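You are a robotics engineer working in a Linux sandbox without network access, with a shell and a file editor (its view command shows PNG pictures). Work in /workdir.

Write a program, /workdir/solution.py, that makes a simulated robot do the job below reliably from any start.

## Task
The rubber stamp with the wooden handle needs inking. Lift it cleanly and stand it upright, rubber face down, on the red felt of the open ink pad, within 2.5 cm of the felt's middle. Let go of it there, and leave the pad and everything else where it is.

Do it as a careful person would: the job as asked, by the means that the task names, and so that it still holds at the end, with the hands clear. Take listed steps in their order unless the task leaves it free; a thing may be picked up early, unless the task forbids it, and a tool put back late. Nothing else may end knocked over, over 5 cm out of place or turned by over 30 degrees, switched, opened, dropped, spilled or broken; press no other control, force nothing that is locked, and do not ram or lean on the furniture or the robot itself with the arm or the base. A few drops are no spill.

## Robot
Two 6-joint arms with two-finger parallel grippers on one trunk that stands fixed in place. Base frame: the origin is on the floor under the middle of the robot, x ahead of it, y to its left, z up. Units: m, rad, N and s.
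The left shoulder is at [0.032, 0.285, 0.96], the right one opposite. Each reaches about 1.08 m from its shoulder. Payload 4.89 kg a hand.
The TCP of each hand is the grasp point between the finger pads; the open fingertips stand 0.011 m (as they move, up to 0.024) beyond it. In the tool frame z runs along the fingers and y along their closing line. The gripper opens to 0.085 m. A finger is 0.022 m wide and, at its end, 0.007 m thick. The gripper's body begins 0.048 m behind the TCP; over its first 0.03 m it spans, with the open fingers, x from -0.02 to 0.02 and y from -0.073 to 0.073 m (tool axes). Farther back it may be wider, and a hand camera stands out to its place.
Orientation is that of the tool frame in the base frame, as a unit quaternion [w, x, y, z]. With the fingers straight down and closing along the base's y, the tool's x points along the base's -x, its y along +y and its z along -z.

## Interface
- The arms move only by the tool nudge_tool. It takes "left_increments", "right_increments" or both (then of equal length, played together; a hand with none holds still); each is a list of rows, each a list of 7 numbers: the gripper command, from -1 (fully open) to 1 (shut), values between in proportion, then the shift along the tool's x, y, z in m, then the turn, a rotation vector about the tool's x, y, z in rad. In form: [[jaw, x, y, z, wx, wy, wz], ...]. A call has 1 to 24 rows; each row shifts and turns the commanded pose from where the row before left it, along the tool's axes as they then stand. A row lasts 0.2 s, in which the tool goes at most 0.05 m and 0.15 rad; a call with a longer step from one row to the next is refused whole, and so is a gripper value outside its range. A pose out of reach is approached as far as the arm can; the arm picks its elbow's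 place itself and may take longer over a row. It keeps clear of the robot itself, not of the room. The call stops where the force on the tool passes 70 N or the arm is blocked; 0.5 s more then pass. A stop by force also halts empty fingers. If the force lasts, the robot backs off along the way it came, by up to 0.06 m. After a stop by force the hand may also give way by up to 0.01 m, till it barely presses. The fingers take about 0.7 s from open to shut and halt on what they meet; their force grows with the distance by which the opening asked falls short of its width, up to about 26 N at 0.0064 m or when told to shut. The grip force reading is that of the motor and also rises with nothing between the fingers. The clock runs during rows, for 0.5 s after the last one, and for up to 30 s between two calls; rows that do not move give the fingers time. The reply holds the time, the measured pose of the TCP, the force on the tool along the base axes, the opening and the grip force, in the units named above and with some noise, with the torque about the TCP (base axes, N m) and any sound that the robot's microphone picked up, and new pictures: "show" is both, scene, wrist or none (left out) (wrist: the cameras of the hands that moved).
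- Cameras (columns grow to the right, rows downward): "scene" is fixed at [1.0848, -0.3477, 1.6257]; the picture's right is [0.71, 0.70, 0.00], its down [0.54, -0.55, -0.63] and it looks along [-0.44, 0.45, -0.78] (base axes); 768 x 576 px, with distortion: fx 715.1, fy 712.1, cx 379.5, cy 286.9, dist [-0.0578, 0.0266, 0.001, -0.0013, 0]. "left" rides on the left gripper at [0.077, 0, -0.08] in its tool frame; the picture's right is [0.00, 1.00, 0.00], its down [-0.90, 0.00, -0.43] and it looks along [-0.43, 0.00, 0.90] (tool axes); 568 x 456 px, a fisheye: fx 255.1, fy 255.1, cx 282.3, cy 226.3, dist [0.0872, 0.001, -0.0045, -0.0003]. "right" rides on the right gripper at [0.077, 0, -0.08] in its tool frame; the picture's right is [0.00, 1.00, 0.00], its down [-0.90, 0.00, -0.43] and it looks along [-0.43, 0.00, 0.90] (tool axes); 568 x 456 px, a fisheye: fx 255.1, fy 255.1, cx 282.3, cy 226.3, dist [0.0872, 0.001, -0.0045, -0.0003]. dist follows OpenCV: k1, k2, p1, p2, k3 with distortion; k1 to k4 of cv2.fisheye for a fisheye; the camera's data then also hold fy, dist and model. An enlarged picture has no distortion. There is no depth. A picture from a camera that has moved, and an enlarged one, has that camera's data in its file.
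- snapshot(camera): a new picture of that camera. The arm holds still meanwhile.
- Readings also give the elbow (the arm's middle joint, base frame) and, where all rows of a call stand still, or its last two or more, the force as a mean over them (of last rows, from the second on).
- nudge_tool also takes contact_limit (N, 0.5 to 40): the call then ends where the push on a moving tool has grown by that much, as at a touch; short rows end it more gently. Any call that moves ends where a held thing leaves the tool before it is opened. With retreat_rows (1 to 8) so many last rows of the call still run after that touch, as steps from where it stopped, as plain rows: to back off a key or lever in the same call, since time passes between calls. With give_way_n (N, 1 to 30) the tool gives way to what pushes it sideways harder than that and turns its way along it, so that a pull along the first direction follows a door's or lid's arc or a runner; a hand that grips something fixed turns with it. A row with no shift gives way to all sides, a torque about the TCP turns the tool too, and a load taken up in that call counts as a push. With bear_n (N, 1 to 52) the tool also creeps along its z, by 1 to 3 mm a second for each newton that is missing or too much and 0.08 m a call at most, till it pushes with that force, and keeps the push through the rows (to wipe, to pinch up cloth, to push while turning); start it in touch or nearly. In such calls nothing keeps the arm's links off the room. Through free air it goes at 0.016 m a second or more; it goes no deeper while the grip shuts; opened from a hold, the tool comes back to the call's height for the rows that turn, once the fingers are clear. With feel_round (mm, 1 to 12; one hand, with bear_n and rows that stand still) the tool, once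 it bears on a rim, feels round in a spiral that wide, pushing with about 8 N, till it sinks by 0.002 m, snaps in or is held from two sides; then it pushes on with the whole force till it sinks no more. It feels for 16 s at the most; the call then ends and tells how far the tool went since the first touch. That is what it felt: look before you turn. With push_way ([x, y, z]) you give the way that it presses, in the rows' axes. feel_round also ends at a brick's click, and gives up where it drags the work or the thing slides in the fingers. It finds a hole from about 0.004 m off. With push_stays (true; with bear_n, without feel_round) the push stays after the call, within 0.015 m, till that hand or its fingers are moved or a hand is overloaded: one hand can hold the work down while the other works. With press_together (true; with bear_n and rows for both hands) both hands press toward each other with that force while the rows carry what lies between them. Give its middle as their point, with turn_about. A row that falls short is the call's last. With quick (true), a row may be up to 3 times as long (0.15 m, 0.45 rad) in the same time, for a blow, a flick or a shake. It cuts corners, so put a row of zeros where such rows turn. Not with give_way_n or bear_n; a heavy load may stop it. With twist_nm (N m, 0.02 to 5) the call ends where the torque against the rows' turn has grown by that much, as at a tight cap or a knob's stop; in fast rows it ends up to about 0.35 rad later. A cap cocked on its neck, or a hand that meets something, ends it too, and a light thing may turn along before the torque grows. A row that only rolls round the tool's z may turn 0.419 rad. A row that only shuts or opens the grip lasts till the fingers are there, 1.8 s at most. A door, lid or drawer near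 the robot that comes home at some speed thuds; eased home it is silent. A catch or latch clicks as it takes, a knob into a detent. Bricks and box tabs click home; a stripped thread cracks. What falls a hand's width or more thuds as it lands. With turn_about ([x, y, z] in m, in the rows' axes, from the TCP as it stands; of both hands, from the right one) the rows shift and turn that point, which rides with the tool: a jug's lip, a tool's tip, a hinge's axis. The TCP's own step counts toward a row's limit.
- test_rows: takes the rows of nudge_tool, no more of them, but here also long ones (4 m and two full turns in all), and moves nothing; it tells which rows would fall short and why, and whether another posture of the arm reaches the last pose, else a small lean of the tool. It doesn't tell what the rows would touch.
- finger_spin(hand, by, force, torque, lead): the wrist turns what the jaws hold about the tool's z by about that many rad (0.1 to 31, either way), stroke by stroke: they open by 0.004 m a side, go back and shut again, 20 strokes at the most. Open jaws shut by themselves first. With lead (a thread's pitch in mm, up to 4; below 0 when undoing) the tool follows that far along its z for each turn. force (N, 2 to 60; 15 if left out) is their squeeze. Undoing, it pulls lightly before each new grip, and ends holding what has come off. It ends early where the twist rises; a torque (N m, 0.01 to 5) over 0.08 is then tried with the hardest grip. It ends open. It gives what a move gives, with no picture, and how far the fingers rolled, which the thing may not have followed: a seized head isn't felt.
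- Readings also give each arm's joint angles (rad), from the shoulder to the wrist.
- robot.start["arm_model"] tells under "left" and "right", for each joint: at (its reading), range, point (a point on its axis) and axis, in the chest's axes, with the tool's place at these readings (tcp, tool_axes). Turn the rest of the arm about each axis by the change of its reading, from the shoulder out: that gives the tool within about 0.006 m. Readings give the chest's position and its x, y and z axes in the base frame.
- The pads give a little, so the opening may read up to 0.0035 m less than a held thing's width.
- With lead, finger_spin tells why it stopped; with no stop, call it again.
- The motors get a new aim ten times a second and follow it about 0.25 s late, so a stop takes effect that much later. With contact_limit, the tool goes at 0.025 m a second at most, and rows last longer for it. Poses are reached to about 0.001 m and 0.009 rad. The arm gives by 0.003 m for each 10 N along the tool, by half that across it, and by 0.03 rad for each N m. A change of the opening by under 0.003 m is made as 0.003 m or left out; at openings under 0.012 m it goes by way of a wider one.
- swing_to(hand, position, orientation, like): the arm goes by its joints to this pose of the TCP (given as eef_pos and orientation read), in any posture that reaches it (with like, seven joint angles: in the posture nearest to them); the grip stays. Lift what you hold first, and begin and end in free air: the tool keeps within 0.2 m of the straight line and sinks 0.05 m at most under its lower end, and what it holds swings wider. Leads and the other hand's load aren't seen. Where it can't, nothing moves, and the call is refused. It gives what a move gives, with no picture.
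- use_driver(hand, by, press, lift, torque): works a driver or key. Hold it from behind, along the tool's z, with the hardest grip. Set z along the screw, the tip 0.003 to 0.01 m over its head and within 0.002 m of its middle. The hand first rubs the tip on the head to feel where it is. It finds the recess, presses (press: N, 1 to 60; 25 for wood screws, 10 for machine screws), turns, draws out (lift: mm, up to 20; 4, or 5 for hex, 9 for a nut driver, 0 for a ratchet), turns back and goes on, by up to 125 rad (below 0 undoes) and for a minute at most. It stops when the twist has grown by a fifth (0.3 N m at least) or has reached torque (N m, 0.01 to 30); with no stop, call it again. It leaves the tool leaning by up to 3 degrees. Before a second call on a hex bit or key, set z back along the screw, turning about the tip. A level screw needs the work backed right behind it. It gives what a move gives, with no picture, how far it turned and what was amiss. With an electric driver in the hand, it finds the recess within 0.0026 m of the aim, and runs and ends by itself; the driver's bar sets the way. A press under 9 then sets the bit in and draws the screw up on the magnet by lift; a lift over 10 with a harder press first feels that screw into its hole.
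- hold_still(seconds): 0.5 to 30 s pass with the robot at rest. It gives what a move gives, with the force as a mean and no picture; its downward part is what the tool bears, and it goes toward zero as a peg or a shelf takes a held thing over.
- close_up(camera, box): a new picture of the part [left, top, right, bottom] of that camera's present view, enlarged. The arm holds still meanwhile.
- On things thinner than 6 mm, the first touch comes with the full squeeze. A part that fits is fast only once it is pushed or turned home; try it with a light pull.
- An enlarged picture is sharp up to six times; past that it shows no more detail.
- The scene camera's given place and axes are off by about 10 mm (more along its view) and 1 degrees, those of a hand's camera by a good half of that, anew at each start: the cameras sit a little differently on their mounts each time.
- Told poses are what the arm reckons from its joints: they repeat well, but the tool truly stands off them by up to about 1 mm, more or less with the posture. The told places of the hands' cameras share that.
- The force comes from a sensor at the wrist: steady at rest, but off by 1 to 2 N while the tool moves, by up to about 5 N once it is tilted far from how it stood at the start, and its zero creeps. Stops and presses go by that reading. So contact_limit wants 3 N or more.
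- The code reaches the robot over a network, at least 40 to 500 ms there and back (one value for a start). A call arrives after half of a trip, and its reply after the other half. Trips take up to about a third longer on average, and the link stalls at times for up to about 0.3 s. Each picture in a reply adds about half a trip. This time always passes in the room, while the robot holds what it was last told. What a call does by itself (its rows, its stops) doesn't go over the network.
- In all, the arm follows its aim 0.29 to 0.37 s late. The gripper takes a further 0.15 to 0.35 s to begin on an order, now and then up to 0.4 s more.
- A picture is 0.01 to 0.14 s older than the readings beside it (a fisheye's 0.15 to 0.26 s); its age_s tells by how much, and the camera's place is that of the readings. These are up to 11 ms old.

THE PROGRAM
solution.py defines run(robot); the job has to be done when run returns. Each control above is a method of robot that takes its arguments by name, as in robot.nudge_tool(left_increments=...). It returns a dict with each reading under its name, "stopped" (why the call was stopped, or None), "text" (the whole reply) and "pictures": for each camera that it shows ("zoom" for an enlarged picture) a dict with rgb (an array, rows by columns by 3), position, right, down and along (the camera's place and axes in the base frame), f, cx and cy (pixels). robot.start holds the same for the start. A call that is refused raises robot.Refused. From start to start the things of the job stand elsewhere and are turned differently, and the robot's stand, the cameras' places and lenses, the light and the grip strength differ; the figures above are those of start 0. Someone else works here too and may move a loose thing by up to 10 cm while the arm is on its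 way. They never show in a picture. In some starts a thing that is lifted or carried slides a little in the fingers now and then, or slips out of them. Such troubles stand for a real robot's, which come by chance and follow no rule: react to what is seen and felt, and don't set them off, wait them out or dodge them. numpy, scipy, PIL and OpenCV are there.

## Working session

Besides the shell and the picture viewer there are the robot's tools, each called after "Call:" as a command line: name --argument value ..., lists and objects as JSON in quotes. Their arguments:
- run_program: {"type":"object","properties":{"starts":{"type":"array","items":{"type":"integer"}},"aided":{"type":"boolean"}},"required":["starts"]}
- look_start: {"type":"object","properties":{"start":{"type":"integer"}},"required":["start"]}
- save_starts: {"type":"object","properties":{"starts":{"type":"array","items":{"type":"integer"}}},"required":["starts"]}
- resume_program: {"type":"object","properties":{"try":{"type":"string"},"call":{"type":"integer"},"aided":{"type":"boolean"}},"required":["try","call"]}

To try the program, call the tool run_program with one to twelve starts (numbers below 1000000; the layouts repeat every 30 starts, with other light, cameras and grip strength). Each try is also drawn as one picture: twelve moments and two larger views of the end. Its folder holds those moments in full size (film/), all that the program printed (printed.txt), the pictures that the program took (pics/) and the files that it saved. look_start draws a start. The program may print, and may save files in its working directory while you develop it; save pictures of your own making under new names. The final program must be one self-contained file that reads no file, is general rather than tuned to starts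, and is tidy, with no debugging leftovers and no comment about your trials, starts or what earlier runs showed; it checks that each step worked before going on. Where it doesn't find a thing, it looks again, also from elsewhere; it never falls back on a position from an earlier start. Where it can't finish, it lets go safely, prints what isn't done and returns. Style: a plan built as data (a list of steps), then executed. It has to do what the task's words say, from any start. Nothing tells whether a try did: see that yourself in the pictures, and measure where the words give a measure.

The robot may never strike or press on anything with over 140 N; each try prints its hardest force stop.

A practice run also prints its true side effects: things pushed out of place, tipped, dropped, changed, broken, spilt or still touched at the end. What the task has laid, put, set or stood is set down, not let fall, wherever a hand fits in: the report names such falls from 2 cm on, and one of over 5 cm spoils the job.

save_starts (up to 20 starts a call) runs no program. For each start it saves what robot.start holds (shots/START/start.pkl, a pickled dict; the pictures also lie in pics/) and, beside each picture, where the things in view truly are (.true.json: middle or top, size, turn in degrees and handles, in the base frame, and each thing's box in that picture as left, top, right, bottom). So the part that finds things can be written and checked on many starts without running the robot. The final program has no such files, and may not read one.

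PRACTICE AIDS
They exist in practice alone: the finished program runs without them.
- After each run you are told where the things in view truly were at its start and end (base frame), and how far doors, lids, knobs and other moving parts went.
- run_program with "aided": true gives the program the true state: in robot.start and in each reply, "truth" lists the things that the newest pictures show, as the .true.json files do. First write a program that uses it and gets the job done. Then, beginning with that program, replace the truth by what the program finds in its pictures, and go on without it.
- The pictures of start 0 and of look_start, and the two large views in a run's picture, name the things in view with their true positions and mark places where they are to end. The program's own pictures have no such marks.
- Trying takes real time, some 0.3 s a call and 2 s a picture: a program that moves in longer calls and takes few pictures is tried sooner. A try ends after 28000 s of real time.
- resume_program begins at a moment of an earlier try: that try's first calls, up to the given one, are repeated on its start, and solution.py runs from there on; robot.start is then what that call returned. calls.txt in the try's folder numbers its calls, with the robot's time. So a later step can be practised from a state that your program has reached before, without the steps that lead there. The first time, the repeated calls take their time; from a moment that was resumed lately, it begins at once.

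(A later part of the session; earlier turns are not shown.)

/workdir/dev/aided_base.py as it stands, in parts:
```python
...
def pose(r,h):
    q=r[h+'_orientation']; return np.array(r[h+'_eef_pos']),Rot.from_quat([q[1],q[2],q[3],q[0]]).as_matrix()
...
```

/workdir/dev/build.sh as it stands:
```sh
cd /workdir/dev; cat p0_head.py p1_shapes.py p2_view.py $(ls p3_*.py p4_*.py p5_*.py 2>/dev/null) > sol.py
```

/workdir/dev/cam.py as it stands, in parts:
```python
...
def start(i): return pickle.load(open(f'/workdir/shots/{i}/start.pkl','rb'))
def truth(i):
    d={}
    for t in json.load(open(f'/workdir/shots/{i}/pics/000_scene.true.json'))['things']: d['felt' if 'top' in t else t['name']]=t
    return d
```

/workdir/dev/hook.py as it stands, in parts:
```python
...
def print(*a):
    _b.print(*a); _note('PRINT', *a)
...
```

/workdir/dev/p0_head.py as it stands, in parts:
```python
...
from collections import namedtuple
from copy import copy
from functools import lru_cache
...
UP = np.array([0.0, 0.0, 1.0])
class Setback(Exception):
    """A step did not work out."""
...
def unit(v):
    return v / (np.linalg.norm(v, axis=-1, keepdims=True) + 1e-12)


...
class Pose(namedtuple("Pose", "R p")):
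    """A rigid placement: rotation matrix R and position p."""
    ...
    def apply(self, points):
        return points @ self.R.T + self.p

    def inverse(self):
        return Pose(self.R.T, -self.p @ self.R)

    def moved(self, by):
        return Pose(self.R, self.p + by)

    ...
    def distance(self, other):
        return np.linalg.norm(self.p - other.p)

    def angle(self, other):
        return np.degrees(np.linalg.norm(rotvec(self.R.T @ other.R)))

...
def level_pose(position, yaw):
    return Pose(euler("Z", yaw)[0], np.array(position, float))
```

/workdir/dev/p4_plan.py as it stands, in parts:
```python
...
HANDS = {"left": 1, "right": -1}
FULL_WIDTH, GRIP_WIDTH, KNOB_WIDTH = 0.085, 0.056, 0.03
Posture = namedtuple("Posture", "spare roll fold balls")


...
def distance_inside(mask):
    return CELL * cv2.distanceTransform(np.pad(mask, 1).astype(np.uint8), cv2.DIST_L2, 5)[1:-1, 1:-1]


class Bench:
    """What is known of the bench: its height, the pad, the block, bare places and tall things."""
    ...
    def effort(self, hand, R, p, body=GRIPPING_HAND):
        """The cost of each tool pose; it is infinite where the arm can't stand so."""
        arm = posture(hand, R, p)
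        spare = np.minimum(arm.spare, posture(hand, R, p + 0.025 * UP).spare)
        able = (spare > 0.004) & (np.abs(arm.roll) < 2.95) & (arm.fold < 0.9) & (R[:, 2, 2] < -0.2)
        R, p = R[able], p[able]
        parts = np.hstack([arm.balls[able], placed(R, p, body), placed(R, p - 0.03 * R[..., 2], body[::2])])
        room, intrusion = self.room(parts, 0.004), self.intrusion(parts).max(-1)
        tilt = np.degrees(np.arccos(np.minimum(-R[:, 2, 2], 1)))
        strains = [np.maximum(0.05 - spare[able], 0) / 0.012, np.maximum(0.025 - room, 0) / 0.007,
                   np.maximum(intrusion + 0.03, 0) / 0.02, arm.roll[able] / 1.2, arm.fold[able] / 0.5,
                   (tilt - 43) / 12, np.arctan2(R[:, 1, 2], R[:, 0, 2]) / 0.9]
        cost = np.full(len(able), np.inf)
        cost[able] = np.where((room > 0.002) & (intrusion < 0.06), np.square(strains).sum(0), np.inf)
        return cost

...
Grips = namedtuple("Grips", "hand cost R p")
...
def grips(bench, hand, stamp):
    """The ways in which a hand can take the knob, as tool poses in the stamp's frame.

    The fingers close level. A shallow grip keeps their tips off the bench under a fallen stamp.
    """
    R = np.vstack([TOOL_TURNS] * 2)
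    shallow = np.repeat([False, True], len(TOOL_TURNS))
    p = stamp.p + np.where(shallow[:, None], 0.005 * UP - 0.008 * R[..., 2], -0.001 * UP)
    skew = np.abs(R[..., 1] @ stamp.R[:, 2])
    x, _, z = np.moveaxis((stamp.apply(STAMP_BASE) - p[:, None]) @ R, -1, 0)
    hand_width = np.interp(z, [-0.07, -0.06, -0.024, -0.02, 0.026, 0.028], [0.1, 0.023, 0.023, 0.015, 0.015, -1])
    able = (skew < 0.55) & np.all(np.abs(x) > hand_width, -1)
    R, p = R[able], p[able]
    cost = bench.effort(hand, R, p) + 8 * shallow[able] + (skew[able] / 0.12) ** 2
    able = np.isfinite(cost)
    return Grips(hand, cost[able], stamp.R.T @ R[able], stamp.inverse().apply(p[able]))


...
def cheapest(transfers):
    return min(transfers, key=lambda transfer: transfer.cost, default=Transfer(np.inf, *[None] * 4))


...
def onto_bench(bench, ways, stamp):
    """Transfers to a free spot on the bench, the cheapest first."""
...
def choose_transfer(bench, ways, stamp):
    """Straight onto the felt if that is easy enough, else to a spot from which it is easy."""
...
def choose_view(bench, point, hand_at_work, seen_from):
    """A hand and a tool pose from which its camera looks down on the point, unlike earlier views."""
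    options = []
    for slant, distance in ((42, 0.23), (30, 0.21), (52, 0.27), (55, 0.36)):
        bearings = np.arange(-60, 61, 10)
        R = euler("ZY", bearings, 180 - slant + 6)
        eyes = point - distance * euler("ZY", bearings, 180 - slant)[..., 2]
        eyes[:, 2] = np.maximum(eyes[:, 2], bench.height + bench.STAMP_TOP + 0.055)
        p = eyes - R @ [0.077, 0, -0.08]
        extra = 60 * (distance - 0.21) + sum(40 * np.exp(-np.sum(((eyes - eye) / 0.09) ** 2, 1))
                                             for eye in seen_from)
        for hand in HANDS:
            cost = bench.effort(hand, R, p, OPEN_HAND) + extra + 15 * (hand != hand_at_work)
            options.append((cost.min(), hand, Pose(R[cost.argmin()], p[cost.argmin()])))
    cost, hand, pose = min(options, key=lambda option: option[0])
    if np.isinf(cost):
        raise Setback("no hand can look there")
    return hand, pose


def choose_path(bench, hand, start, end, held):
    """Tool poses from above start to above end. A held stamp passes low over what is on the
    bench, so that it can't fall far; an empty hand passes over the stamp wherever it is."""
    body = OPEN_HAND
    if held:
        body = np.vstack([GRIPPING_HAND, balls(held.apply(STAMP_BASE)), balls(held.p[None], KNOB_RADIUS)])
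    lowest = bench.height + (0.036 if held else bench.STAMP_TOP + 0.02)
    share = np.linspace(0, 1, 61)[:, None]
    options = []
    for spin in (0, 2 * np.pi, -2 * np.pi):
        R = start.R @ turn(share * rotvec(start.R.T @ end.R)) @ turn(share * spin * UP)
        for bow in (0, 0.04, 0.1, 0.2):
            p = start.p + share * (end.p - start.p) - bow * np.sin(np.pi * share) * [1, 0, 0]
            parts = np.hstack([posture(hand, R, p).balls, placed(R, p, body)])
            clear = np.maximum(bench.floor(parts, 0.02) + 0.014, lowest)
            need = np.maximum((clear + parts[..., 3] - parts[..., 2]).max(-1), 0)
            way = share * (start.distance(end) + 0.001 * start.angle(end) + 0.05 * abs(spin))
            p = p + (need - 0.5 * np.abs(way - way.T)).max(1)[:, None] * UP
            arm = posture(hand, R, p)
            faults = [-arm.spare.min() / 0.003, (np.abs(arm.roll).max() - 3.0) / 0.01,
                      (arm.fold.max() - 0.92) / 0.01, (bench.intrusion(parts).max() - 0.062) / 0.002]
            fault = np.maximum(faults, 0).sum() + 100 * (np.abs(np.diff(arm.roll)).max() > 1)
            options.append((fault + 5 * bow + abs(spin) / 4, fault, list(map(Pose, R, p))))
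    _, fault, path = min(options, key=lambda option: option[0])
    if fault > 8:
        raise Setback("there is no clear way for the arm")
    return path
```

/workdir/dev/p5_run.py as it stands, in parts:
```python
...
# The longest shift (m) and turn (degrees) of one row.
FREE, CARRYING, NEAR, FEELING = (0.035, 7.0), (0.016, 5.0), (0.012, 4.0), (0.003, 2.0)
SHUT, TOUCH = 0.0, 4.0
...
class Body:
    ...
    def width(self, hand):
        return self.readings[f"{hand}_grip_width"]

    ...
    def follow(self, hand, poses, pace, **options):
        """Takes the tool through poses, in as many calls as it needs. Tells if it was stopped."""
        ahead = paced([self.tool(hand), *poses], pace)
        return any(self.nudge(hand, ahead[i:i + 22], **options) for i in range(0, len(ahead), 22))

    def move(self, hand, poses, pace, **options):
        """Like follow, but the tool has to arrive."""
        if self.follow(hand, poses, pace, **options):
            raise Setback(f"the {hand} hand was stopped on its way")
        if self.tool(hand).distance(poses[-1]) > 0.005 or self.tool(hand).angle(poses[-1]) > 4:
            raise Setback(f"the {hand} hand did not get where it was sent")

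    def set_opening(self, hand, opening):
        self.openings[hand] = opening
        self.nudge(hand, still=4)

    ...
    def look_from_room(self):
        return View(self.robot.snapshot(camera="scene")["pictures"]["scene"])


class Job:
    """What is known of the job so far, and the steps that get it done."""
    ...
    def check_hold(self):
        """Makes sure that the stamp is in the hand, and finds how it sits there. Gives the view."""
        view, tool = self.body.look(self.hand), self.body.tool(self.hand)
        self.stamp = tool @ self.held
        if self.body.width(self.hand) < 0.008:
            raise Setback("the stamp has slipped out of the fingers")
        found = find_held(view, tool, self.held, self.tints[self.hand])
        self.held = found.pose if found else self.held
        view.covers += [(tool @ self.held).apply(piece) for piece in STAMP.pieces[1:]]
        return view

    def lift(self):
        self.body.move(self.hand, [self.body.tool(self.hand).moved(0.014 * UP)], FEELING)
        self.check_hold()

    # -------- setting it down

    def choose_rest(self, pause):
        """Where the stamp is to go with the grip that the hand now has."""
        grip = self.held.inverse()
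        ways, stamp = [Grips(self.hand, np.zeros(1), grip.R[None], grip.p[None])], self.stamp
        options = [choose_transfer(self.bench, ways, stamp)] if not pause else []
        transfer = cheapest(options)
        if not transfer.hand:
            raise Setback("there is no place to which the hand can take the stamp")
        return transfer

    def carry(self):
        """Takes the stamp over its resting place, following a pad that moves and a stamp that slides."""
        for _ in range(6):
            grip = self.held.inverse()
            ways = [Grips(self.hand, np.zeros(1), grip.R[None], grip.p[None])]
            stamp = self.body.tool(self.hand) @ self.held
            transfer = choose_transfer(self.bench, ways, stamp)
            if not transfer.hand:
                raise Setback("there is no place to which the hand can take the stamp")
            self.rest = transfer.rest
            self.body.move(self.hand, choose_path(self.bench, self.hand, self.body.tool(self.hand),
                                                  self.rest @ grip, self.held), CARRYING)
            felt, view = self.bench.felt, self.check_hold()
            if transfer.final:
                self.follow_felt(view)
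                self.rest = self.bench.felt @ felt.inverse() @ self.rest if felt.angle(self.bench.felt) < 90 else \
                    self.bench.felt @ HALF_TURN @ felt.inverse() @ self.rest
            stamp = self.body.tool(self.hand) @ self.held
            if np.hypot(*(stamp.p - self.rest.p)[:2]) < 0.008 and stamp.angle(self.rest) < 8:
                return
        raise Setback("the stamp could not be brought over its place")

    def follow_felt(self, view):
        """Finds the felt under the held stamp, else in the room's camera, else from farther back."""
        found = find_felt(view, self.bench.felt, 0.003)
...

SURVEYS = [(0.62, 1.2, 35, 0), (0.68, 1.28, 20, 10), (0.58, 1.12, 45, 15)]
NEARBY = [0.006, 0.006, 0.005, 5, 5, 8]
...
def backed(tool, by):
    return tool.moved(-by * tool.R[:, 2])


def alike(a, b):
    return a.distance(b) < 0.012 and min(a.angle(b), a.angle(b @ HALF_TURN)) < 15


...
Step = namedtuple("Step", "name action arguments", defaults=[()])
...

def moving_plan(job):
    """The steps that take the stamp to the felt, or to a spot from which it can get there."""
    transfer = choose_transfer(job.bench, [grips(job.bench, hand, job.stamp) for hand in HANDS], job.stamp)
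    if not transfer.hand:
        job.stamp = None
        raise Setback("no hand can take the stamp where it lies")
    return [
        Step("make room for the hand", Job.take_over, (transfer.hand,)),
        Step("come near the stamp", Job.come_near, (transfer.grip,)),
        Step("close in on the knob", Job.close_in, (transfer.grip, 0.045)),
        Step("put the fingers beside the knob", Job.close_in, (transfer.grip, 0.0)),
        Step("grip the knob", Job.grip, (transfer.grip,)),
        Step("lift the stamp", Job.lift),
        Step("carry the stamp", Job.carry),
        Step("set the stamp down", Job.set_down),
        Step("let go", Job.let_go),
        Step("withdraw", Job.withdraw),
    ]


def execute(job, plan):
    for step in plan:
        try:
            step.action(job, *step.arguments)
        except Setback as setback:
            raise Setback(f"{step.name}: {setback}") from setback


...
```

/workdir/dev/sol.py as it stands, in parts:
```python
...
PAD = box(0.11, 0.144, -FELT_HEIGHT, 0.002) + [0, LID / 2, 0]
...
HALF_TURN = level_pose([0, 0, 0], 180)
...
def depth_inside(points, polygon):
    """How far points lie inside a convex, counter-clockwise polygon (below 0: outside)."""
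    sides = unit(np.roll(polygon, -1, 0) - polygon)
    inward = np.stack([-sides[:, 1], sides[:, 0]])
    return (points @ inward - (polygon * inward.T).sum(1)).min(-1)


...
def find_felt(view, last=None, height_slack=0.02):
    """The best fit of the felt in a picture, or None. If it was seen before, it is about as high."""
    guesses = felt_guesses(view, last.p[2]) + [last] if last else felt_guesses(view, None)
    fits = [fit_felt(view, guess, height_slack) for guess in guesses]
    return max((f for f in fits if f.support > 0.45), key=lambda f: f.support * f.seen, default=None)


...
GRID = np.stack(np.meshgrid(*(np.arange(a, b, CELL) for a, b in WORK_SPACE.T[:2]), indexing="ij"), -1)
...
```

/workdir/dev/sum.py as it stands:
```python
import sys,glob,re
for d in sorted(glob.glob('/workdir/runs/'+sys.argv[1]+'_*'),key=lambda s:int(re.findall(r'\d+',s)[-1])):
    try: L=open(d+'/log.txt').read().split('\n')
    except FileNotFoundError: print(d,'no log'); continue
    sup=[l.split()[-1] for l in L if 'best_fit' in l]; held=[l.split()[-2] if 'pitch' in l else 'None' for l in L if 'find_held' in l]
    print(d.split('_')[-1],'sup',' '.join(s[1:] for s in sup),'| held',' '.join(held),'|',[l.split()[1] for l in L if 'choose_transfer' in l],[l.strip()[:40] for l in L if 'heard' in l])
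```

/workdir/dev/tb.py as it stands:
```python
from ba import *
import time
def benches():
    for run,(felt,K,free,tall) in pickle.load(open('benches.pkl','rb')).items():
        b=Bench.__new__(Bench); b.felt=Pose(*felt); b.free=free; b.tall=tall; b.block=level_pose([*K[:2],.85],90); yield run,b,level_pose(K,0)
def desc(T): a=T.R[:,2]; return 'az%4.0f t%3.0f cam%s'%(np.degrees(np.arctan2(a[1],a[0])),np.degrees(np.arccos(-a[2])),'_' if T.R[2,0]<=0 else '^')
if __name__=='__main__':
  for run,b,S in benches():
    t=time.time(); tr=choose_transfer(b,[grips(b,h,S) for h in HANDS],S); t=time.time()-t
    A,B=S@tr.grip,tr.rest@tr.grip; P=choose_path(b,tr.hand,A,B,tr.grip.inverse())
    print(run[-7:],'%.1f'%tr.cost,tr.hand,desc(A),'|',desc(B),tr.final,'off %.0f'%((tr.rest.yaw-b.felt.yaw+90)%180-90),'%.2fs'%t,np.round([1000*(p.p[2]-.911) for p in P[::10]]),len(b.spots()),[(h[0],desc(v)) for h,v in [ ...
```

Call:
run_program --starts '[34,35,38,52,53,54,55,56,57,58,59,60]'

```text
start 34: the program ran to its end; ended at 94 s after 37 calls; force stops 0; side effects: none; picture: runs/008_start34/film.png
truly, at the start (base frame, m): rubber stamp middle [0.833, -0.13, 0.919], turned 0.0 degrees; ink pad top [1.001, -0.11, 0.864], turned -29.0 degrees; half-lap joint sample middle [0.833, -0.13, 0.865], turned 90.0 degrees
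truly, at the end (base frame, m): rubber stamp middle [1.0, -0.11, 0.903], turned -30.0 degrees; ink pad top [1.001, -0.11, 0.864], turned -29.0 degrees; half-lap joint sample middle [0.833, -0.13, 0.865], turned 90.0 degrees; ink pad middle [1.019, -0.078, 0.858], turned -29.0 degrees; inspection card middle [1.25, -0.1, 0.851], turned 0.0 degrees; thickness gauge lever middle [1.029, 0.348, 1.226], turned to -0.0 degrees (shut 0.0, open 70.0)
truly, parts that move: thickness gauge lever turns from 0 (shut) to 70 (open) degrees: -0 at the start, -0 to -0 on the way, -0 at the end
Done: the stamp stands on the middle of the felt.

start 35: the program ran to its end; ended at 76 s after 33 calls; force stops 0; side effects: none; picture: runs/008_start35/film.png
truly, at the start (base frame, m): rubber stamp middle [0.867, -0.03, 0.919], turned 0.0 degrees; ink pad top [0.918, 0.218, 0.864], turned -81.0 degrees
truly, at the end (base frame, m): rubber stamp middle [0.917, 0.218, 0.903], turned 100.0 degrees; ink pad top [0.918, 0.218, 0.864], turned -81.0 degrees; ink pad middle [0.954, 0.224, 0.858], turned -81.0 degrees; half-lap joint sample middle [0.867, -0.03, 0.865], turned 90.0 degrees; thickness gauge lever middle [1.079, 0.448, 1.226], turned to -0.0 degrees (shut 0.0, open 70.0); thickness gauge probe middle [1.11, 0.5, 1.123], slid to -0.0 (shut 0.0, open 0.07)
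truly, parts that move: thickness gauge lever turns from 0 (shut) to 70 (open) degrees: -0 at the start, -0 to -0 on the way, -0 at the end; thickness gauge probe slides from 0 (shut) to 70 (open) mm: -0 at the start, -0 to -0 on the way, -0 at the end
Done: the stamp stands on the middle of the felt.

start 38: the program ran to its end; ended at 97 s after 34 calls; force stops 0; side effects: none; picture: runs/008_start38/film.png
truly, at the start (base frame, m): rubber stamp middle [1.013, -0.13, 0.919], turned 0.0 degrees; ink pad top [0.864, 0.171, 0.864], turned -83.0 degrees; thickness gauge lever middle [0.979, 0.348, 1.226], turned to -0.0 degrees (shut 0.0, open 70.0); thickness gauge probe middle [1.01, 0.4, 1.123], slid to -0.0 (shut 0.0, open 0.07); ink pad middle [0.9, 0.175, 0.858], turned -83.0 degrees; strapping machine switch switch middle [0.699, -0.52, 0.72], turned to -0.0 degrees (shut 0.0, open 90.0); half-lap joint sample middle [1.013, -0.13, 0.865], turned 90.0 degrees
truly, at the end (base frame, m): rubber stamp middle [0.863, 0.169, 0.903], turned 92.0 degrees; ink pad top [0.864, 0.171, 0.864], turned -83.0 degrees; ink pad middle [0.9, 0.175, 0.858], turned -83.0 degrees; thickness gauge lever middle [0.979, 0.348, 1.226], turned to -0.0 degrees (shut 0.0, open 70.0); thickness gauge probe middle [1.01, 0.4, 1.123], slid to -0.0 (shut 0.0, open 0.07); half-lap joint sample middle [1.013, -0.13, 0.865], turned 90.0 degrees
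truly, parts that move: thickness gauge lever turns from 0 (shut) to 70 (open) degrees: -0 at the start, -0 to -0 on the way, -0 at the end; thickness gauge probe slides from 0 (shut) to 70 (open) mm: -0 at the start, -0 to -0 on the way, -0 at the end; strapping machine switch switch turns from 0 (shut) to 90 (open) degrees: -0 at the start, -0 to -0 on the way, -0 at the end
Done: the stamp stands on the middle of the felt.

start 52: the program ran to its end; ended at 73 s after 31 calls; force stops 0; side effects: none; picture: runs/008_start52/film.png
truly, at the start (base frame, m): rubber stamp middle [0.956, -0.08, 0.919], turned 0.0 degrees; ink pad top [0.805, 0.048, 0.864], turned 113.0 degrees; ink pad middle [0.772, 0.034, 0.858], turned 113.0 degrees
truly, at the end (base frame, m): rubber stamp middle [0.805, 0.05, 0.903], turned -67.0 degrees; ink pad top [0.805, 0.048, 0.864], turned 113.0 degrees; ink pad middle [0.772, 0.034, 0.858], turned 113.0 degrees; half-lap joint sample middle [0.956, -0.08, 0.865], turned 90.0 degrees
truly, parts that move: thickness gauge lever turns from 0 (shut) to 70 (open) degrees: -0 at the start, -0 to -0 on the way, -0 at the end; thickness gauge probe slides from 0 (shut) to 70 (open) mm: -0 at the start, -0 to -0 on the way, -0 at the end
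Done: the stamp stands on the middle of the felt.

start 53: the program ran to its end; ended at 77 s after 33 calls; force stops 0; side effects: none; picture: runs/008_start53/film.png
truly, at the start (base frame, m): rubber stamp middle [0.959, -0.08, 0.919], turned 0.0 degrees; ink pad top [0.838, 0.212, 0.864], turned 128.0 degrees; ink pad middle [0.809, 0.19, 0.858], turned 128.0 degrees; thickness gauge lever middle [0.979, 0.398, 1.226], turned to -0.0 degrees (shut 0.0, open 70.0)
truly, at the end (base frame, m): rubber stamp middle [0.837, 0.215, 0.903], turned -52.0 degrees; ink pad top [0.838, 0.212, 0.864], turned 128.0 degrees; ink pad middle [0.809, 0.19, 0.858], turned 128.0 degrees; thickness gauge lever middle [0.979, 0.398, 1.226], turned to -0.0 degrees (shut 0.0, open 70.0); thickness gauge probe middle [1.01, 0.45, 1.123], slid to -0.0 (shut 0.0, open 0.07); half-lap joint sample middle [0.959, -0.08, 0.865], turned 90.0 degrees
truly, parts that move: thickness gauge lever turns from 0 (shut) to 70 (open) degrees: -0 at the start, -0 to -0 on the way, -0 at the end; thickness gauge probe slides from 0 (shut) to 70 (open) mm: -0 at the start, -0 to -0 on the way, -0 at the end; thickness gauge switch switch turns from 0 (shut) to 90 (open) degrees: -0 at the start, -0 to -0 on the way, -0 at the end
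Done: the stamp stands on the middle of the felt.

start 54: the program ran to its end; ended at 74 s after 33 calls; force stops 0; side effects: none; picture: runs/008_start54/film.png
truly, at the start (base frame, m): rubber stamp middle [1.021, -0.13, 0.919], turned 0.0 degrees; ink pad top [0.906, -0.115, 0.864], turned 70.0 degrees
truly, at the end (base frame, m): rubber stamp middle [0.905, -0.115, 0.903], turned 65.0 degrees; ink pad top [0.906, -0.115, 0.864], turned 70.0 degrees; ink pad middle [0.872, -0.103, 0.858], turned 70.0 degrees; half-lap joint sample middle [1.021, -0.13, 0.865], turned 90.0 degrees; inspection card middle [1.2, -0.1, 0.851], turned 0.0 degrees
truly, parts that move: thickness gauge lever turns from 0 (shut) to 70 (open) degrees: -0 at the start, -0 to -0 on the way, -0 at the end; thickness gauge probe slides from 0 (shut) to 70 (open) mm: -0 at the start, -0 to -0 on the way, -0 at the end
Done: the stamp stands on the middle of the felt.

start 55: the program ran to its end; ended at 84 s after 33 calls; force stops 0; side effects: none; picture: runs/008_start55/film.png
truly, at the start (base frame, m): rubber stamp middle [0.848, -0.13, 0.919], turned 0.0 degrees; ink pad top [0.826, 0.085, 0.864], turned -35.0 degrees
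truly, at the end (base frame, m): rubber stamp middle [0.826, 0.089, 0.903], turned -36.0 degrees; ink pad top [0.826, 0.085, 0.864], turned -35.0 degrees; ink pad middle [0.847, 0.115, 0.858], turned -35.0 degrees; half-lap joint sample middle [0.848, -0.13, 0.865], turned 90.0 degrees; thickness gauge lever middle [1.029, 0.348, 1.226], turned to -0.0 degrees (shut 0.0, open 70.0); thickness gauge probe middle [1.06, 0.4, 1.123], slid to -0.0 (shut 0.0, open 0.07)
truly, parts that move: thickness gauge lever turns from 0 (shut) to 70 (open) degrees: -0 at the start, -0 to -0 on the way, -0 at the end; thickness gauge probe slides from 0 (shut) to 70 (open) mm: -0 at the start, -0 to -0 on the way, -0 at the end
Done: the stamp stands on the middle of the felt.

start 56: the program ran to its end; ended at 99 s after 34 calls; force stops 0; side effects: none; picture: runs/008_start56/film.png
truly, at the start (base frame, m): rubber stamp middle [0.815, -0.13, 0.919], turned 0.0 degrees; ink pad top [0.824, 0.274, 0.864], turned -50.0 degrees; half-lap joint sample middle [0.815, -0.13, 0.865], turned 90.0 degrees; ink pad middle [0.852, 0.297, 0.858], turned -50.0 degrees
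truly, at the end (base frame, m): rubber stamp middle [0.824, 0.273, 0.903], turned 130.0 degrees; ink pad top [0.824, 0.274, 0.864], turned -50.0 degrees; ink pad middle [0.852, 0.297, 0.858], turned -50.0 degrees; thickness gauge lever middle [1.029, 0.348, 1.226], turned to -0.0 degrees (shut 0.0, open 70.0); thickness gauge probe middle [1.06, 0.4, 1.123], slid to -0.0 (shut 0.0, open 0.07); thickness gauge switch switch middle [0.989, 0.635, 0.892], turned to -0.0 degrees (shut 0.0, open 90.0)
truly, parts that move: thickness gauge lever turns from 0 (shut) to 70 (open) degrees: -0 at the start, -0 to -0 on the way, -0 at the end; thickness gauge probe slides from 0 (shut) to 70 (open) mm: -0 at the start, -0 to -0 on the way, -0 at the end; thickness gauge switch switch turns from 0 (shut) to 90 (open) degrees: -0 at the start, -0 to -0 on the way, -0 at the end
Done: the stamp stands on the middle of the felt.

start 57: the program ran to its end; ended at 84 s after 33 calls; force stops 0; side effects: none; picture: runs/008_start57/film.png
truly, at the start (base frame, m): rubber stamp middle [0.73, -0.08, 0.919], turned 0.0 degrees; ink pad top [0.744, 0.336, 0.864], turned -113.0 degrees; ink pad middle [0.777, 0.322, 0.858], turned -113.0 degrees; half-lap joint sample middle [0.73, -0.08, 0.865], turned 90.0 degrees; thickness gauge lever middle [0.979, 0.398, 1.226], turned to -0.0 degrees (shut 0.0, open 70.0)
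truly, at the end (base frame, m): rubber stamp middle [0.742, 0.337, 0.903], turned -113.0 degrees; ink pad top [0.744, 0.336, 0.864], turned -113.0 degrees; ink pad middle [0.777, 0.322, 0.858], turned -113.0 degrees; thickness gauge lever middle [0.979, 0.398, 1.226], turned to -0.0 degrees (shut 0.0, open 70.0); thickness gauge probe middle [1.01, 0.45, 1.123], slid to -0.0 (shut 0.0, open 0.07); half-lap joint sample middle [0.73, -0.08, 0.865], turned 90.0 degrees
truly, parts that move: thickness gauge lever turns from 0 (shut) to 70 (open) degrees: -0 at the start, -0 to -0 on the way, -0 at the end; thickness gauge probe slides from 0 (shut) to 70 (open) mm: -0 at the start, -0 to -0 on the way, -0 at the end; strapping machine switch switch turns from 0 (shut) to 90 (open) degrees: -0 at the start, -0 to -0 on the way, -0 at the end; thickness gauge switch switch turns from 0 (shut) to 90 (open) degrees: -0 at the start, -0 to -0 on the way, -0 at the end
Setback in carry the stamp: there is no clear way for the arm.
Done: the stamp stands on the middle of the felt.

start 58: the program ran to its end; ended at 85 s after 35 calls; force stops 0; side effects: none; picture: runs/008_start58/film.png
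truly, at the start (base frame, m): rubber stamp middle [0.879, -0.03, 0.919], turned 0.0 degrees; ink pad top [0.791, 0.272, 0.864], turned 15.0 degrees; ink pad middle [0.781, 0.307, 0.858], turned 15.0 degrees
truly, at the end (base frame, m): rubber stamp middle [0.791, 0.271, 0.903], turned 15.0 degrees; ink pad top [0.791, 0.272, 0.864], turned 15.0 degrees; ink pad middle [0.781, 0.307, 0.858], turned 15.0 degrees; half-lap joint sample middle [0.879, -0.03, 0.865], turned 90.0 degrees; thickness gauge lever middle [1.029, 0.448, 1.226], turned to -0.0 degrees (shut 0.0, open 70.0); thickness gauge probe middle [1.06, 0.5, 1.123], slid to -0.0 (shut 0.0, open 0.07)
truly, parts that move: thickness gauge lever turns from 0 (shut) to 70 (open) degrees: -0 at the start, -0 to -0 on the way, -0 at the end; thickness gauge probe slides from 0 (shut) to 70 (open) mm: -0 at the start, -0 to -0 on the way, -0 at the end
Done: the stamp stands on the middle of the felt.

start 59: the program ran to its end; ended at 86 s after 33 calls; force stops 0; side effects: none; picture: runs/008_start59/film.png
truly, at the start (base frame, m): rubber stamp middle [0.813, -0.08, 0.919], turned 0.0 degrees; ink pad top [0.999, -0.026, 0.864], turned -98.0 degrees; half-lap joint sample middle [0.813, -0.08, 0.865], turned 90.0 degrees; strapping machine switch switch middle [0.699, -0.47, 0.72], turned to -0.0 degrees (shut 0.0, open 90.0)
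truly, at the end (base frame, m): rubber stamp middle [0.998, -0.025, 0.903], turned 84.0 degrees; ink pad top [0.999, -0.026, 0.864], turned -98.0 degrees; half-lap joint sample middle [0.813, -0.08, 0.865], turned 90.0 degrees; ink pad middle [1.035, -0.031, 0.858], turned -98.0 degrees; inspection card middle [1.2, -0.05, 0.851], turned 0.0 degrees
truly, parts that move: strapping machine switch switch turns from 0 (shut) to 90 (open) degrees: -0 at the start, -0 to -0 on the way, -0 at the end; thickness gauge lever turns from 0 (shut) to 70 (open) degrees: -0 at the start, -0 to -0 on the way, -0 at the end
Done: the stamp stands on the middle of the felt.

start 60: the program ran to its end; ended at 72 s after 33 calls; force stops 0; side effects: none; picture: runs/008_start60/film.png
truly, at the start (base frame, m): rubber stamp middle [1.006, -0.03, 0.919], turned 0.0 degrees; ink pad top [0.854, 0.091, 0.864], turned 27.0 degrees; strapping machine switch switch middle [0.749, -0.42, 0.72], turned to -0.0 degrees (shut 0.0, open 90.0)
truly, at the end (base frame, m): rubber stamp middle [0.854, 0.09, 0.903], turned 27.0 degrees; ink pad top [0.854, 0.091, 0.864], turned 27.0 degrees; ink pad middle [0.838, 0.123, 0.858], turned 27.0 degrees; half-lap joint sample middle [1.006, -0.03, 0.865], turned 90.0 degrees
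truly, parts that move: strapping machine switch switch turns from 0 (shut) to 90 (open) degrees: -0 at the start, -0 to -0 on the way, -0 at the end
Done: the stamp stands on the middle of the felt.
```

```bash
cd /workdir; python3 dev/sum.py 008; sed -n '/grip the knob/,/look at the felt/p' runs/008_start57/log.txt | cut -c1-170;  sed -n '/grip the knob/,/let go/p' runs/008_start34/log.txt | cut -c1-170
```

```text
start34 sup .64 .72 .76 .67 .65 .60 .68 .77 .63 .76 | held 37.0 35.4 | ['5.2', '0.9'] []
start35 sup .58 .67 .57 .81 .84 .75 .81 .81 .75 | held 40.1 39.4 | ['5.9', '3.8'] []
start38 sup .58 .63 .75 .81 .80 .84 .84 .76 | held 49.3 49.8 | ['8.1', '7.1'] []
start52 sup .61 .65 .78 .74 .86 .87 .86 .76 | held 49.5 49.6 | ['7.9', '6.7'] []
start53 sup .62 .70 .71 .78 .78 .83 .83 .75 | held 49.6 49.2 | ['8.1', '6.7'] []
start54 sup .58 .63 .62 .81 .78 .86 .83 .71 | held 44.5 45.4 | ['6.4', '4.9'] []
start55 sup .58 .72 .72 .75 .81 .80 .79 .72 | held 28.9 26.9 | ['6.4', '4.6'] []
start56 sup .64 .71 .65 .76 .71 .75 .85 .73 | held 29.5 30.2 | ['11.1', '7.2'] []
start57 sup .64 .66 .85 .81 .51 .56 .62 .68 .76 | held -40.1 -39.5 | ['19.7', '10.7'] []
start58 sup .63 .63 .73 .76 .62 .68 .78 .62 .74 | held 45.4 44.7 | ['6.9', '5.2'] []
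start59 sup .53 .68 .79 .66 .69 .74 .77 .76 .79 | held 46.3 46.1 | ['8.7', '1.1'] []
start60 sup .64 .63 .69 .76 .66 .75 .77 .70 | held 45.5 46.0 | ['4.0', '2.0'] []
grip the knob | call 18 t=48 cpu 0.0 | left [ 0.731 -0.08   0.939] az-100 t40 ^ w0.0310 | stamp [ 0.73  -0.079  0.942] y0 t0
      find_held [ 0. -0.  0.] pitch -40.1 0.68
lift the stamp | call 20 t=51 cpu 0.3 | left [ 0.731 -0.08   0.953] az-100 t40 ^ w0.0310 | stamp [ 0.731 -0.08   0.955] y0 t0
      choose_transfer 10.7 left final=True rest [0.743 0.337 0.925] y-113 t0 tool [0.743 0.337 0.925] az147 t40 ^
      find_held [ 0.003 -0.    -0.003] pitch -39.5 0.75
      find_felt None
carry the stamp | call 23 t=60 cpu 0.3 | left [0.742 0.338 0.947] az147 t40 ^ w0.0310 | stamp [0.742 0.338 0.947] y-113 t0
PRINT Setback in carry the stamp: there is no clear way for the arm.
      call 24 STOP stopped in row 11 (left hand): the force on the tool changed by as much as was asked; the commanded pose now l
look over the bench | call 27 t=70 cpu 0.0 | left [0.773 0.318 0.983] az147 t40 ^ w0.0853 | stamp [0.742 0.338 0.951] y-113 t1
      find_felt [0.743 0.337 0.864] y-113 t0 0.76/1.00
look at the felt | call 29 t=75 cpu 0.3 | left [0.698 0.337 1.016] az-0 t36 _ w0.0853 | stamp [0.742 0.338 0.951] y-113 t1
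grip the knob | call 20 t=56 cpu 0.0 | right [ 0.834 -0.129  0.939] az60 t35 _ w0.0304 | stamp [ 0.833 -0.129  0.941] y1 t0
      find_held [-0.001  0.    -0.001] pitch 37.0 0.76
lift the stamp | call 22 t=59 cpu 0.3 | right [ 0.834 -0.129  0.953] az60 t35 _ w0.0304 | stamp [ 0.834 -0.129  0.954] y1 t0
      choose_transfer 0.9 right final=True rest [ 1.    -0.11   0.924] y-29 t0 tool [ 1.    -0.11   0.923] az29 t37 _
      find_held [-0.    -0.    -0.002] pitch 35.4 0.74
      find_felt [ 1.    -0.11   0.863] y-29 t0 0.94/0.74
carry the stamp | call 24 t=64 cpu 0.5 | right [ 1.    -0.11   0.944] az29 t37 _ w0.0304 | stamp [ 1.    -0.11   0.946] y-29 t0
      call 26 STOP stopped in row 10 (right hand): the force on the tool changed by as much as was asked; the commanded pose now 
set the stamp down | call 26 t=70 cpu 0.0 | right [ 1.001 -0.11   0.923] az30 t36 _ w0.0304 | stamp [ 1.    -0.11   0.924] y-29 t0
let go | call 27 t=72 cpu 0.0 | right [ 1.001 -0.11   0.923] az30 t36 _ w0.0567 | stamp [ 1.    -0.11   0.924] y-29 t0
```

```bash
cd /workdir/dev; export OMP_NUM_THREADS=1 OPENBLAS_NUM_THREADS=1
python3 - <<'E'
s=open('p4_plan.py').read()
s=s.replace("FULL_WIDTH, GRIP_WIDTH, KNOB_WIDTH = 0.085, 0.056, 0.03\n","FULL_WIDTH, GRIP_WIDTH, KNOB_WIDTH = 0.085, 0.056, 0.03\nLIFT = 0.042\n")
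s=s.replace("p + 0.025 * UP).spare","p + LIFT * UP).spare")
s=s.replace("able = (spare > 0.004)","able = (spare > 0.002)")
s=s.replace("(tilt - 43) / 12, np.arctan2(R[:, 1, 2], R[:, 0, 2]) / 0.9]","(tilt - 38) / 18, np.arctan2(R[:, 1, 2], R[:, 0, 2]) * tilt / 40]")
s=s.replace('''    R, p = R[able], p[able]
    cost = bench.effort(hand, R, p) + 8 * shallow[able] + (skew[able] / 0.12) ** 2
''','''    out_of_sight = x.mean(-1) < -0.008
    R, p = R[able], p[able]
    cost = bench.effort(hand, R, p) + (8 * shallow + 35 * out_of_sight + (skew / 0.12) ** 2)[able]
''')
s=s.replace("""    The fingers close level. A shallow grip keeps their tips off the bench under a fallen stamp.
""","""    The fingers close level. A shallow grip keeps their tips off the bench under a fallen stamp.
    The base should be on the camera's side of the fingers, so that it and the felt can be seen.
""")
s=s.replace('''            p = p + (need - 0.5''','''            need[0] = max(need[0], 0)
            p = p + (need - 0.5''') if 0 else s
open('p4_plan.py','w').write(s)

s=open('p5_run.py').read()
a=s.index("    def lift(self):"); b=s.index("SURVEYS = [")
s=s[:a]+'''    def lift(self):
        self.body.move(self.hand, [self.body.tool(self.hand).moved(LIFT * UP)], LIFTING)
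        self.check_hold()

    # -------- setting it down

    def carry_to(self, goal):
        tool = self.body.tool(self.hand)
        self.body.move(self.hand, choose_path(self.bench, self.hand, tool, goal, self.held), CARRYING)
        return self.check_hold()

    def carry(self, choose):
        """Takes the stamp over the place that choose gives it, even if it slides or the pad moves."""
        for _ in range(6):
            grip = self.held.inverse()
            ways = [Grips(self.hand, np.zeros(1), grip.R[None], grip.p[None])]
            transfer = choose(self.bench, ways, self.body.tool(self.hand) @ self.held)
            if not transfer.hand:
                raise Setback("there is no place to which the hand can take the stamp")
            felt, view = self.bench.felt, self.carry_to(transfer.rest @ grip)
            self.rest = transfer.rest
            if transfer.final:
                self.follow_felt(view)
                self.rest = alike_to(self.bench.felt, felt) @ felt.inverse() @ self.rest
            stamp = self.body.tool(self.hand) @ self.held
            if np.hypot(*(stamp.p - self.rest.p)[:2]) < 0.008 and stamp.angle(self.rest) < 8:
                return
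        raise Setback("the stamp could not be brought over its place")

    def follow_felt(self, view):
        """Finds the felt under the held stamp, else from farther back, else with the room's camera."""
        felt, tool = self.bench.felt, self.body.tool(self.hand)
        found = find_felt(view, felt, 0.003)
        if not found and tool.R[2, 0] < 0.1:
            back = tool.moved(0.02 * UP + 0.06 * unit((tool.R[:, 0] - tool.R[:, 2]) * [1, 1, 0]))
            found = find_felt(self.carry_to(back), felt, 0.003)
        if not found:
            found = find_felt(self.body.look_from_room(), felt)
            if not found:
                raise Setback("the felt is no longer to be seen")
            if np.hypot(*(found.pose.p - felt.p)[:2]) < 0.03:
                return
        self.bench.felt = Pose(found.pose.R, np.r_[found.pose.p[:2], felt.p[2]])

    def set_down(self):
        goal, tool = self.rest @ self.held.inverse(), self.body.tool(self.hand)
        self.body.move(self.hand, [Pose(goal.R, np.r_[goal.p[:2], tool.p[2]])], NEAR)
        touched = self.body.follow(self.hand, [goal.moved(-0.014 * UP)], FEELING, contact_limit=TOUCH)
        self.stamp = self.body.tool(self.hand) @ self.held
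        if not touched or not self.holds():
            raise Setback("the stamp did not come to rest")

    def let_go(self):
        self.body.set_opening(self.hand, GRIP_WIDTH)
        if self.body.width(self.hand) < GRIP_WIDTH - 0.008:
            raise Setback("the fingers did not open")
        self.held = None

    def withdraw(self):
        self.body.move(self.hand, [backed(self.body.tool(self.hand), 0.09)], NEAR)
        self.body.set_opening(self.hand, FULL_WIDTH)

    def holds(self):
        return self.body.openings[self.hand] == SHUT and self.body.width(self.hand) > 0.008

    def make_safe(self):
        """After a setback: puts down what is still held and takes the hand away from the bench."""
        if not self.hand:
            return
        if self.held and self.holds():
            with suppress(Setback):
                execute(self, PUTTING_ASIDE)
        if self.held and self.holds():
            self.body.follow(self.hand, [self.body.tool(self.hand).moved(-0.12 * UP)], FEELING, contact_limit=TOUCH)
        if self.held:
            self.stamp, self.held = self.body.tool(self.hand) @ self.held, None
        if self.holds():
            self.body.set_opening(self.hand, min(FULL_WIDTH, self.body.width(self.hand) + 0.026))
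        if self.body.openings[self.hand] < FULL_WIDTH:
            self.body.follow(self.hand, [backed(self.body.tool(self.hand), 0.07).moved(0.02 * UP)], NEAR)
            self.body.set_opening(self.hand, FULL_WIDTH)


'''+s[b:]
s=s.replace("FREE, CARRYING, NEAR, FEELING = (0.035, 7.0), (0.016, 5.0), (0.012, 4.0), (0.003, 2.0)","FREE, CARRYING, NEAR, LIFTING, FEELING = (0.035, 7.0), (0.016, 5.0), (0.012, 4.0), (0.007, 2.0), (0.003, 2.0)")
s=s.replace('''        if self.body.width(self.hand) < 0.008:
            raise Setback("the stamp has slipped''','''        if not self.holds():
            raise Setback("the stamp has slipped''')
s=s.replace('''def alike(a, b):
    return a.distance(b) < 0.012 and min(a.angle(b), a.angle(b @ HALF_TURN)) < 15
''','''def alike_to(a, b):
    """Of the two poses in which a two-sided thing looks as at a, the one nearer to b."""
    return min(a, a @ HALF_TURN, key=b.angle)


def alike(a, b):
    return a.distance(b) < 0.012 and alike_to(a, b).angle(b) < 15
''')
s=s.replace('Step("carry the stamp", Job.carry),','Step("carry the stamp", Job.carry, (choose_transfer,)),')
s=s.replace('''        Step("set the stamp down", Job.set_down),
        Step("let go", Job.let_go),
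        Step("withdraw", Job.withdraw),
    ]
''','''        *LEAVING,
    ]
''')
s=s.replace('''

def moving_plan''','''LEAVING = [
    Step("set the stamp down", Job.set_down),
    Step("let go", Job.let_go),
    Step("withdraw", Job.withdraw),
]
PUTTING_ASIDE = [Step("carry the stamp aside", Job.carry, (lambda *given: cheapest(onto_bench(*given)),)), *LEAVING]


def moving_plan''')
s=s.replace('''        if self.follow(hand, poses, pace, **options):
            raise Setback(f"the {hand} hand was stopped on its way")''','''        if self.follow(hand, poses, pace, **options):
            raise Setback(self.readings["stopped"].split(";")[0])''')
open('p5_run.py','w').write(s)

s=open('p4_plan.py').read()
s=s.replace('''    """Tool poses from above start to above end. A held stamp passes low over what is on the
    bench, so that it can't fall far; an empty hand passes over the stamp wherever it is."""''','''    """Tool poses from above start to above end. A held stamp passes low over what is on the
    bench, so that it can't fall far; an empty hand passes over the stamp wherever it is."""''')
s=s.replace('''            p = start.p + share * (end.p - start.p) - bow''','''            p = base + share * (end.p - base) - bow''')
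s=s.replace('''    options = []
    for spin in''','''    base = np.r_[start.p[:2], min(start.p[2], end.p[2])] if held else start.p
    options = []
    for spin in''')
s=s.replace('''            way = share *''','''            need[0] = max(need[0], start.p[2] - base[2])
            way = share *''')
open('p4_plan.py','w').write(s)
E
sed -i 's/^from copy import copy/from contextlib import suppress\nfrom copy import copy/' p0_head.py
sh build.sh; cat > t.py <<'E'
from tb import *
import cam
B={int(r.split('start')[1]):b for r,b,S in benches()}
def synth(i):
    T=cam.truth(i); felt=level_pose(T['felt']['top'],T['felt']['yaw']); K=np.array(T['rubber stamp']['handles'][0])
    g=cam.truth(i); import json
    b=Bench.__new__(Bench); b.felt=felt; b.block=level_pose([*K[:2],.85],90)
    gx,gy=1.01,max(.4,min(.5,felt.p[1]+.17)) if felt.p[0]>.9 else .4
    gx=1.01 if felt.p[0]>.9 or felt.p[1]<.2 else 1.06
    tall=(GRID[...,0]>gx-.125)&(GRID[...,1]>gy-.13); pad=depth_inside(GRID,cv2.convexHull(felt.apply(PAD)[:,:2].astype(np.float32))[:,0])>-.02; tall&=~pad
    b.tall=distance_inside(tall)-np.where(tall,0,distance_inside(~tall)); b.free=distance_inside(~tall&(GRID[...,0]>gx-.32)&(GRID[...,1]>-.2))
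    return B.get(i,b),level_pose(K,0)
if __name__=='__main__':
  for i in range(30):
    b,S=synth(i); tr=choose_transfer(b,[grips(b,h,S) for h in HANDS],S)
    A,Bp=S@tr.grip,tr.rest@tr.grip; P=choose_path(b,tr.hand,A.moved(LIFT*UP),Bp,tr.grip.inverse())
    print(i,'%.1f'%tr.cost,tr.hand[0],desc(A),'|',desc(Bp),int(tr.final),'off %.0f'%((tr.rest.yaw-b.felt.yaw+90)%180-90),[int(1000*(p.p[2]-.911)) for p in P[::15]])
E
cp t.py synth.py; python3 t.py
```

```text
0 3.7 r az  25 t 45 cam_ | az  52 t 45 cam_ 1 off 0 [70, 43, 43, 35, 35]
1 3.5 l az -50 t 30 cam_ | az  37 t 30 cam_ 1 off 0 [70, 43, 43, 35, 35]
2 5.1 l az -75 t 25 cam_ | az -57 t 25 cam_ 1 off 0 [70, 42, 34, 34, 34]
3 12.3 l az  20 t 55 cam_ | az -28 t 55 cam_ 1 off 6 [70, 42, 34, 34, 34]
4 4.1 r az  60 t 35 cam_ | az  31 t 35 cam_ 1 off 0 [70, 45, 37, 35, 35]
5 4.3 l az -55 t 30 cam_ | az  44 t 30 cam_ 1 off 0 [70, 43, 43, 35, 35]
6 3.4 r az   5 t 50 cam_ | az  47 t 50 cam_ 1 off 0 [70, 43, 43, 35, 35]
7 3.7 l az -15 t 45 cam_ | az -49 t 45 cam_ 1 off 0 [70, 43, 35, 35, 35]
8 9.3 r az -15 t 50 cam_ | az  76 t 50 cam_ 1 off -6 [70, 42, 34, 34, 34]
9 2.5 l az -15 t 25 cam_ | az -47 t 25 cam_ 1 off 0 [70, 42, 40, 34, 34]
10 7.3 r az   0 t 25 cam_ | az  16 t 25 cam_ 1 off 0 [70, 49, 43, 35, 35]
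11 3.0 l az  40 t 30 cam_ | az -14 t 30 cam_ 1 off 0 [70, 43, 43, 35, 35]
12 2.8 r az  20 t 50 cam_ | az  14 t 50 cam_ 1 off -0 [70, 54, 42, 37, 34]
13 2.6 l az -25 t 40 cam_ | az  32 t 40 cam_ 1 off 0 [70, 43, 34, 34, 34]
14 3.4 l az  10 t 20 cam_ | az  31 t 20 cam_ 1 off 0 [70, 42, 35, 35, 34]
15 3.8 r az  25 t 35 cam_ | az  76 t 35 cam_ 1 off 0 [70, 42, 34, 35, 34]
16 7.3 r az  55 t 20 cam_ | az  86 t 20 cam_ 1 off 0 [70, 42, 34, 34, 34]
17 23.1 r az  20 t 55 cam_ | az  23 t 55 cam_ 1 off 0 [70, 42, 34, 34, 34]
18 8.5 l az -65 t 50 cam_ | az  23 t 50 cam_ 1 off -6 [70, 43, 35, 35, 35]
19 27.9 r az  40 t 60 cam_ | az   5 t 60 cam_ 1 off 12 [70, 43, 43, 35, 35]
20 4.2 r az  30 t 25 cam_ | az -42 t 25 cam_ 1 off 0 [70, 45, 43, 37, 34]
21 5.1 l az  25 t 35 cam_ | az  31 t 35 cam_ 1 off 6 [70, 42, 34, 34, 34]
22 7.4 r az -15 t 35 cam_ | az  98 t 35 cam_ 1 off 0 [70, 42, 40, 34, 34]
23 8.6 l az -25 t 50 cam_ | az -77 t 50 cam_ 1 off 0 [70, 42, 34, 34, 34]
24 6.8 r az -10 t 45 cam_ | az  54 t 45 cam_ 1 off -6 [70, 46, 43, 35, 35]
25 3.8 l az -35 t 30 cam_ | az -70 t 30 cam_ 1 off 0 [70, 43, 43, 35, 35]
26 6.6 l az -60 t 25 cam_ | az  70 t 25 cam_ 1 off 0 [70, 43, 35, 35, 35]
27 15.4 l az-100 t 15 cam_ | az 147 t 15 cam_ 1 off 0 [70, 43, 36, 42, 35]
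28 7.8 r az  55 t 45 cam_ | az  70 t 45 cam_ 1 off 0 [70, 42, 34, 34, 34]
29 9.7 r az -70 t 45 cam_ | az  12 t 45 cam_ 1 off 0 [70, 43, 35, 35, 35]
```

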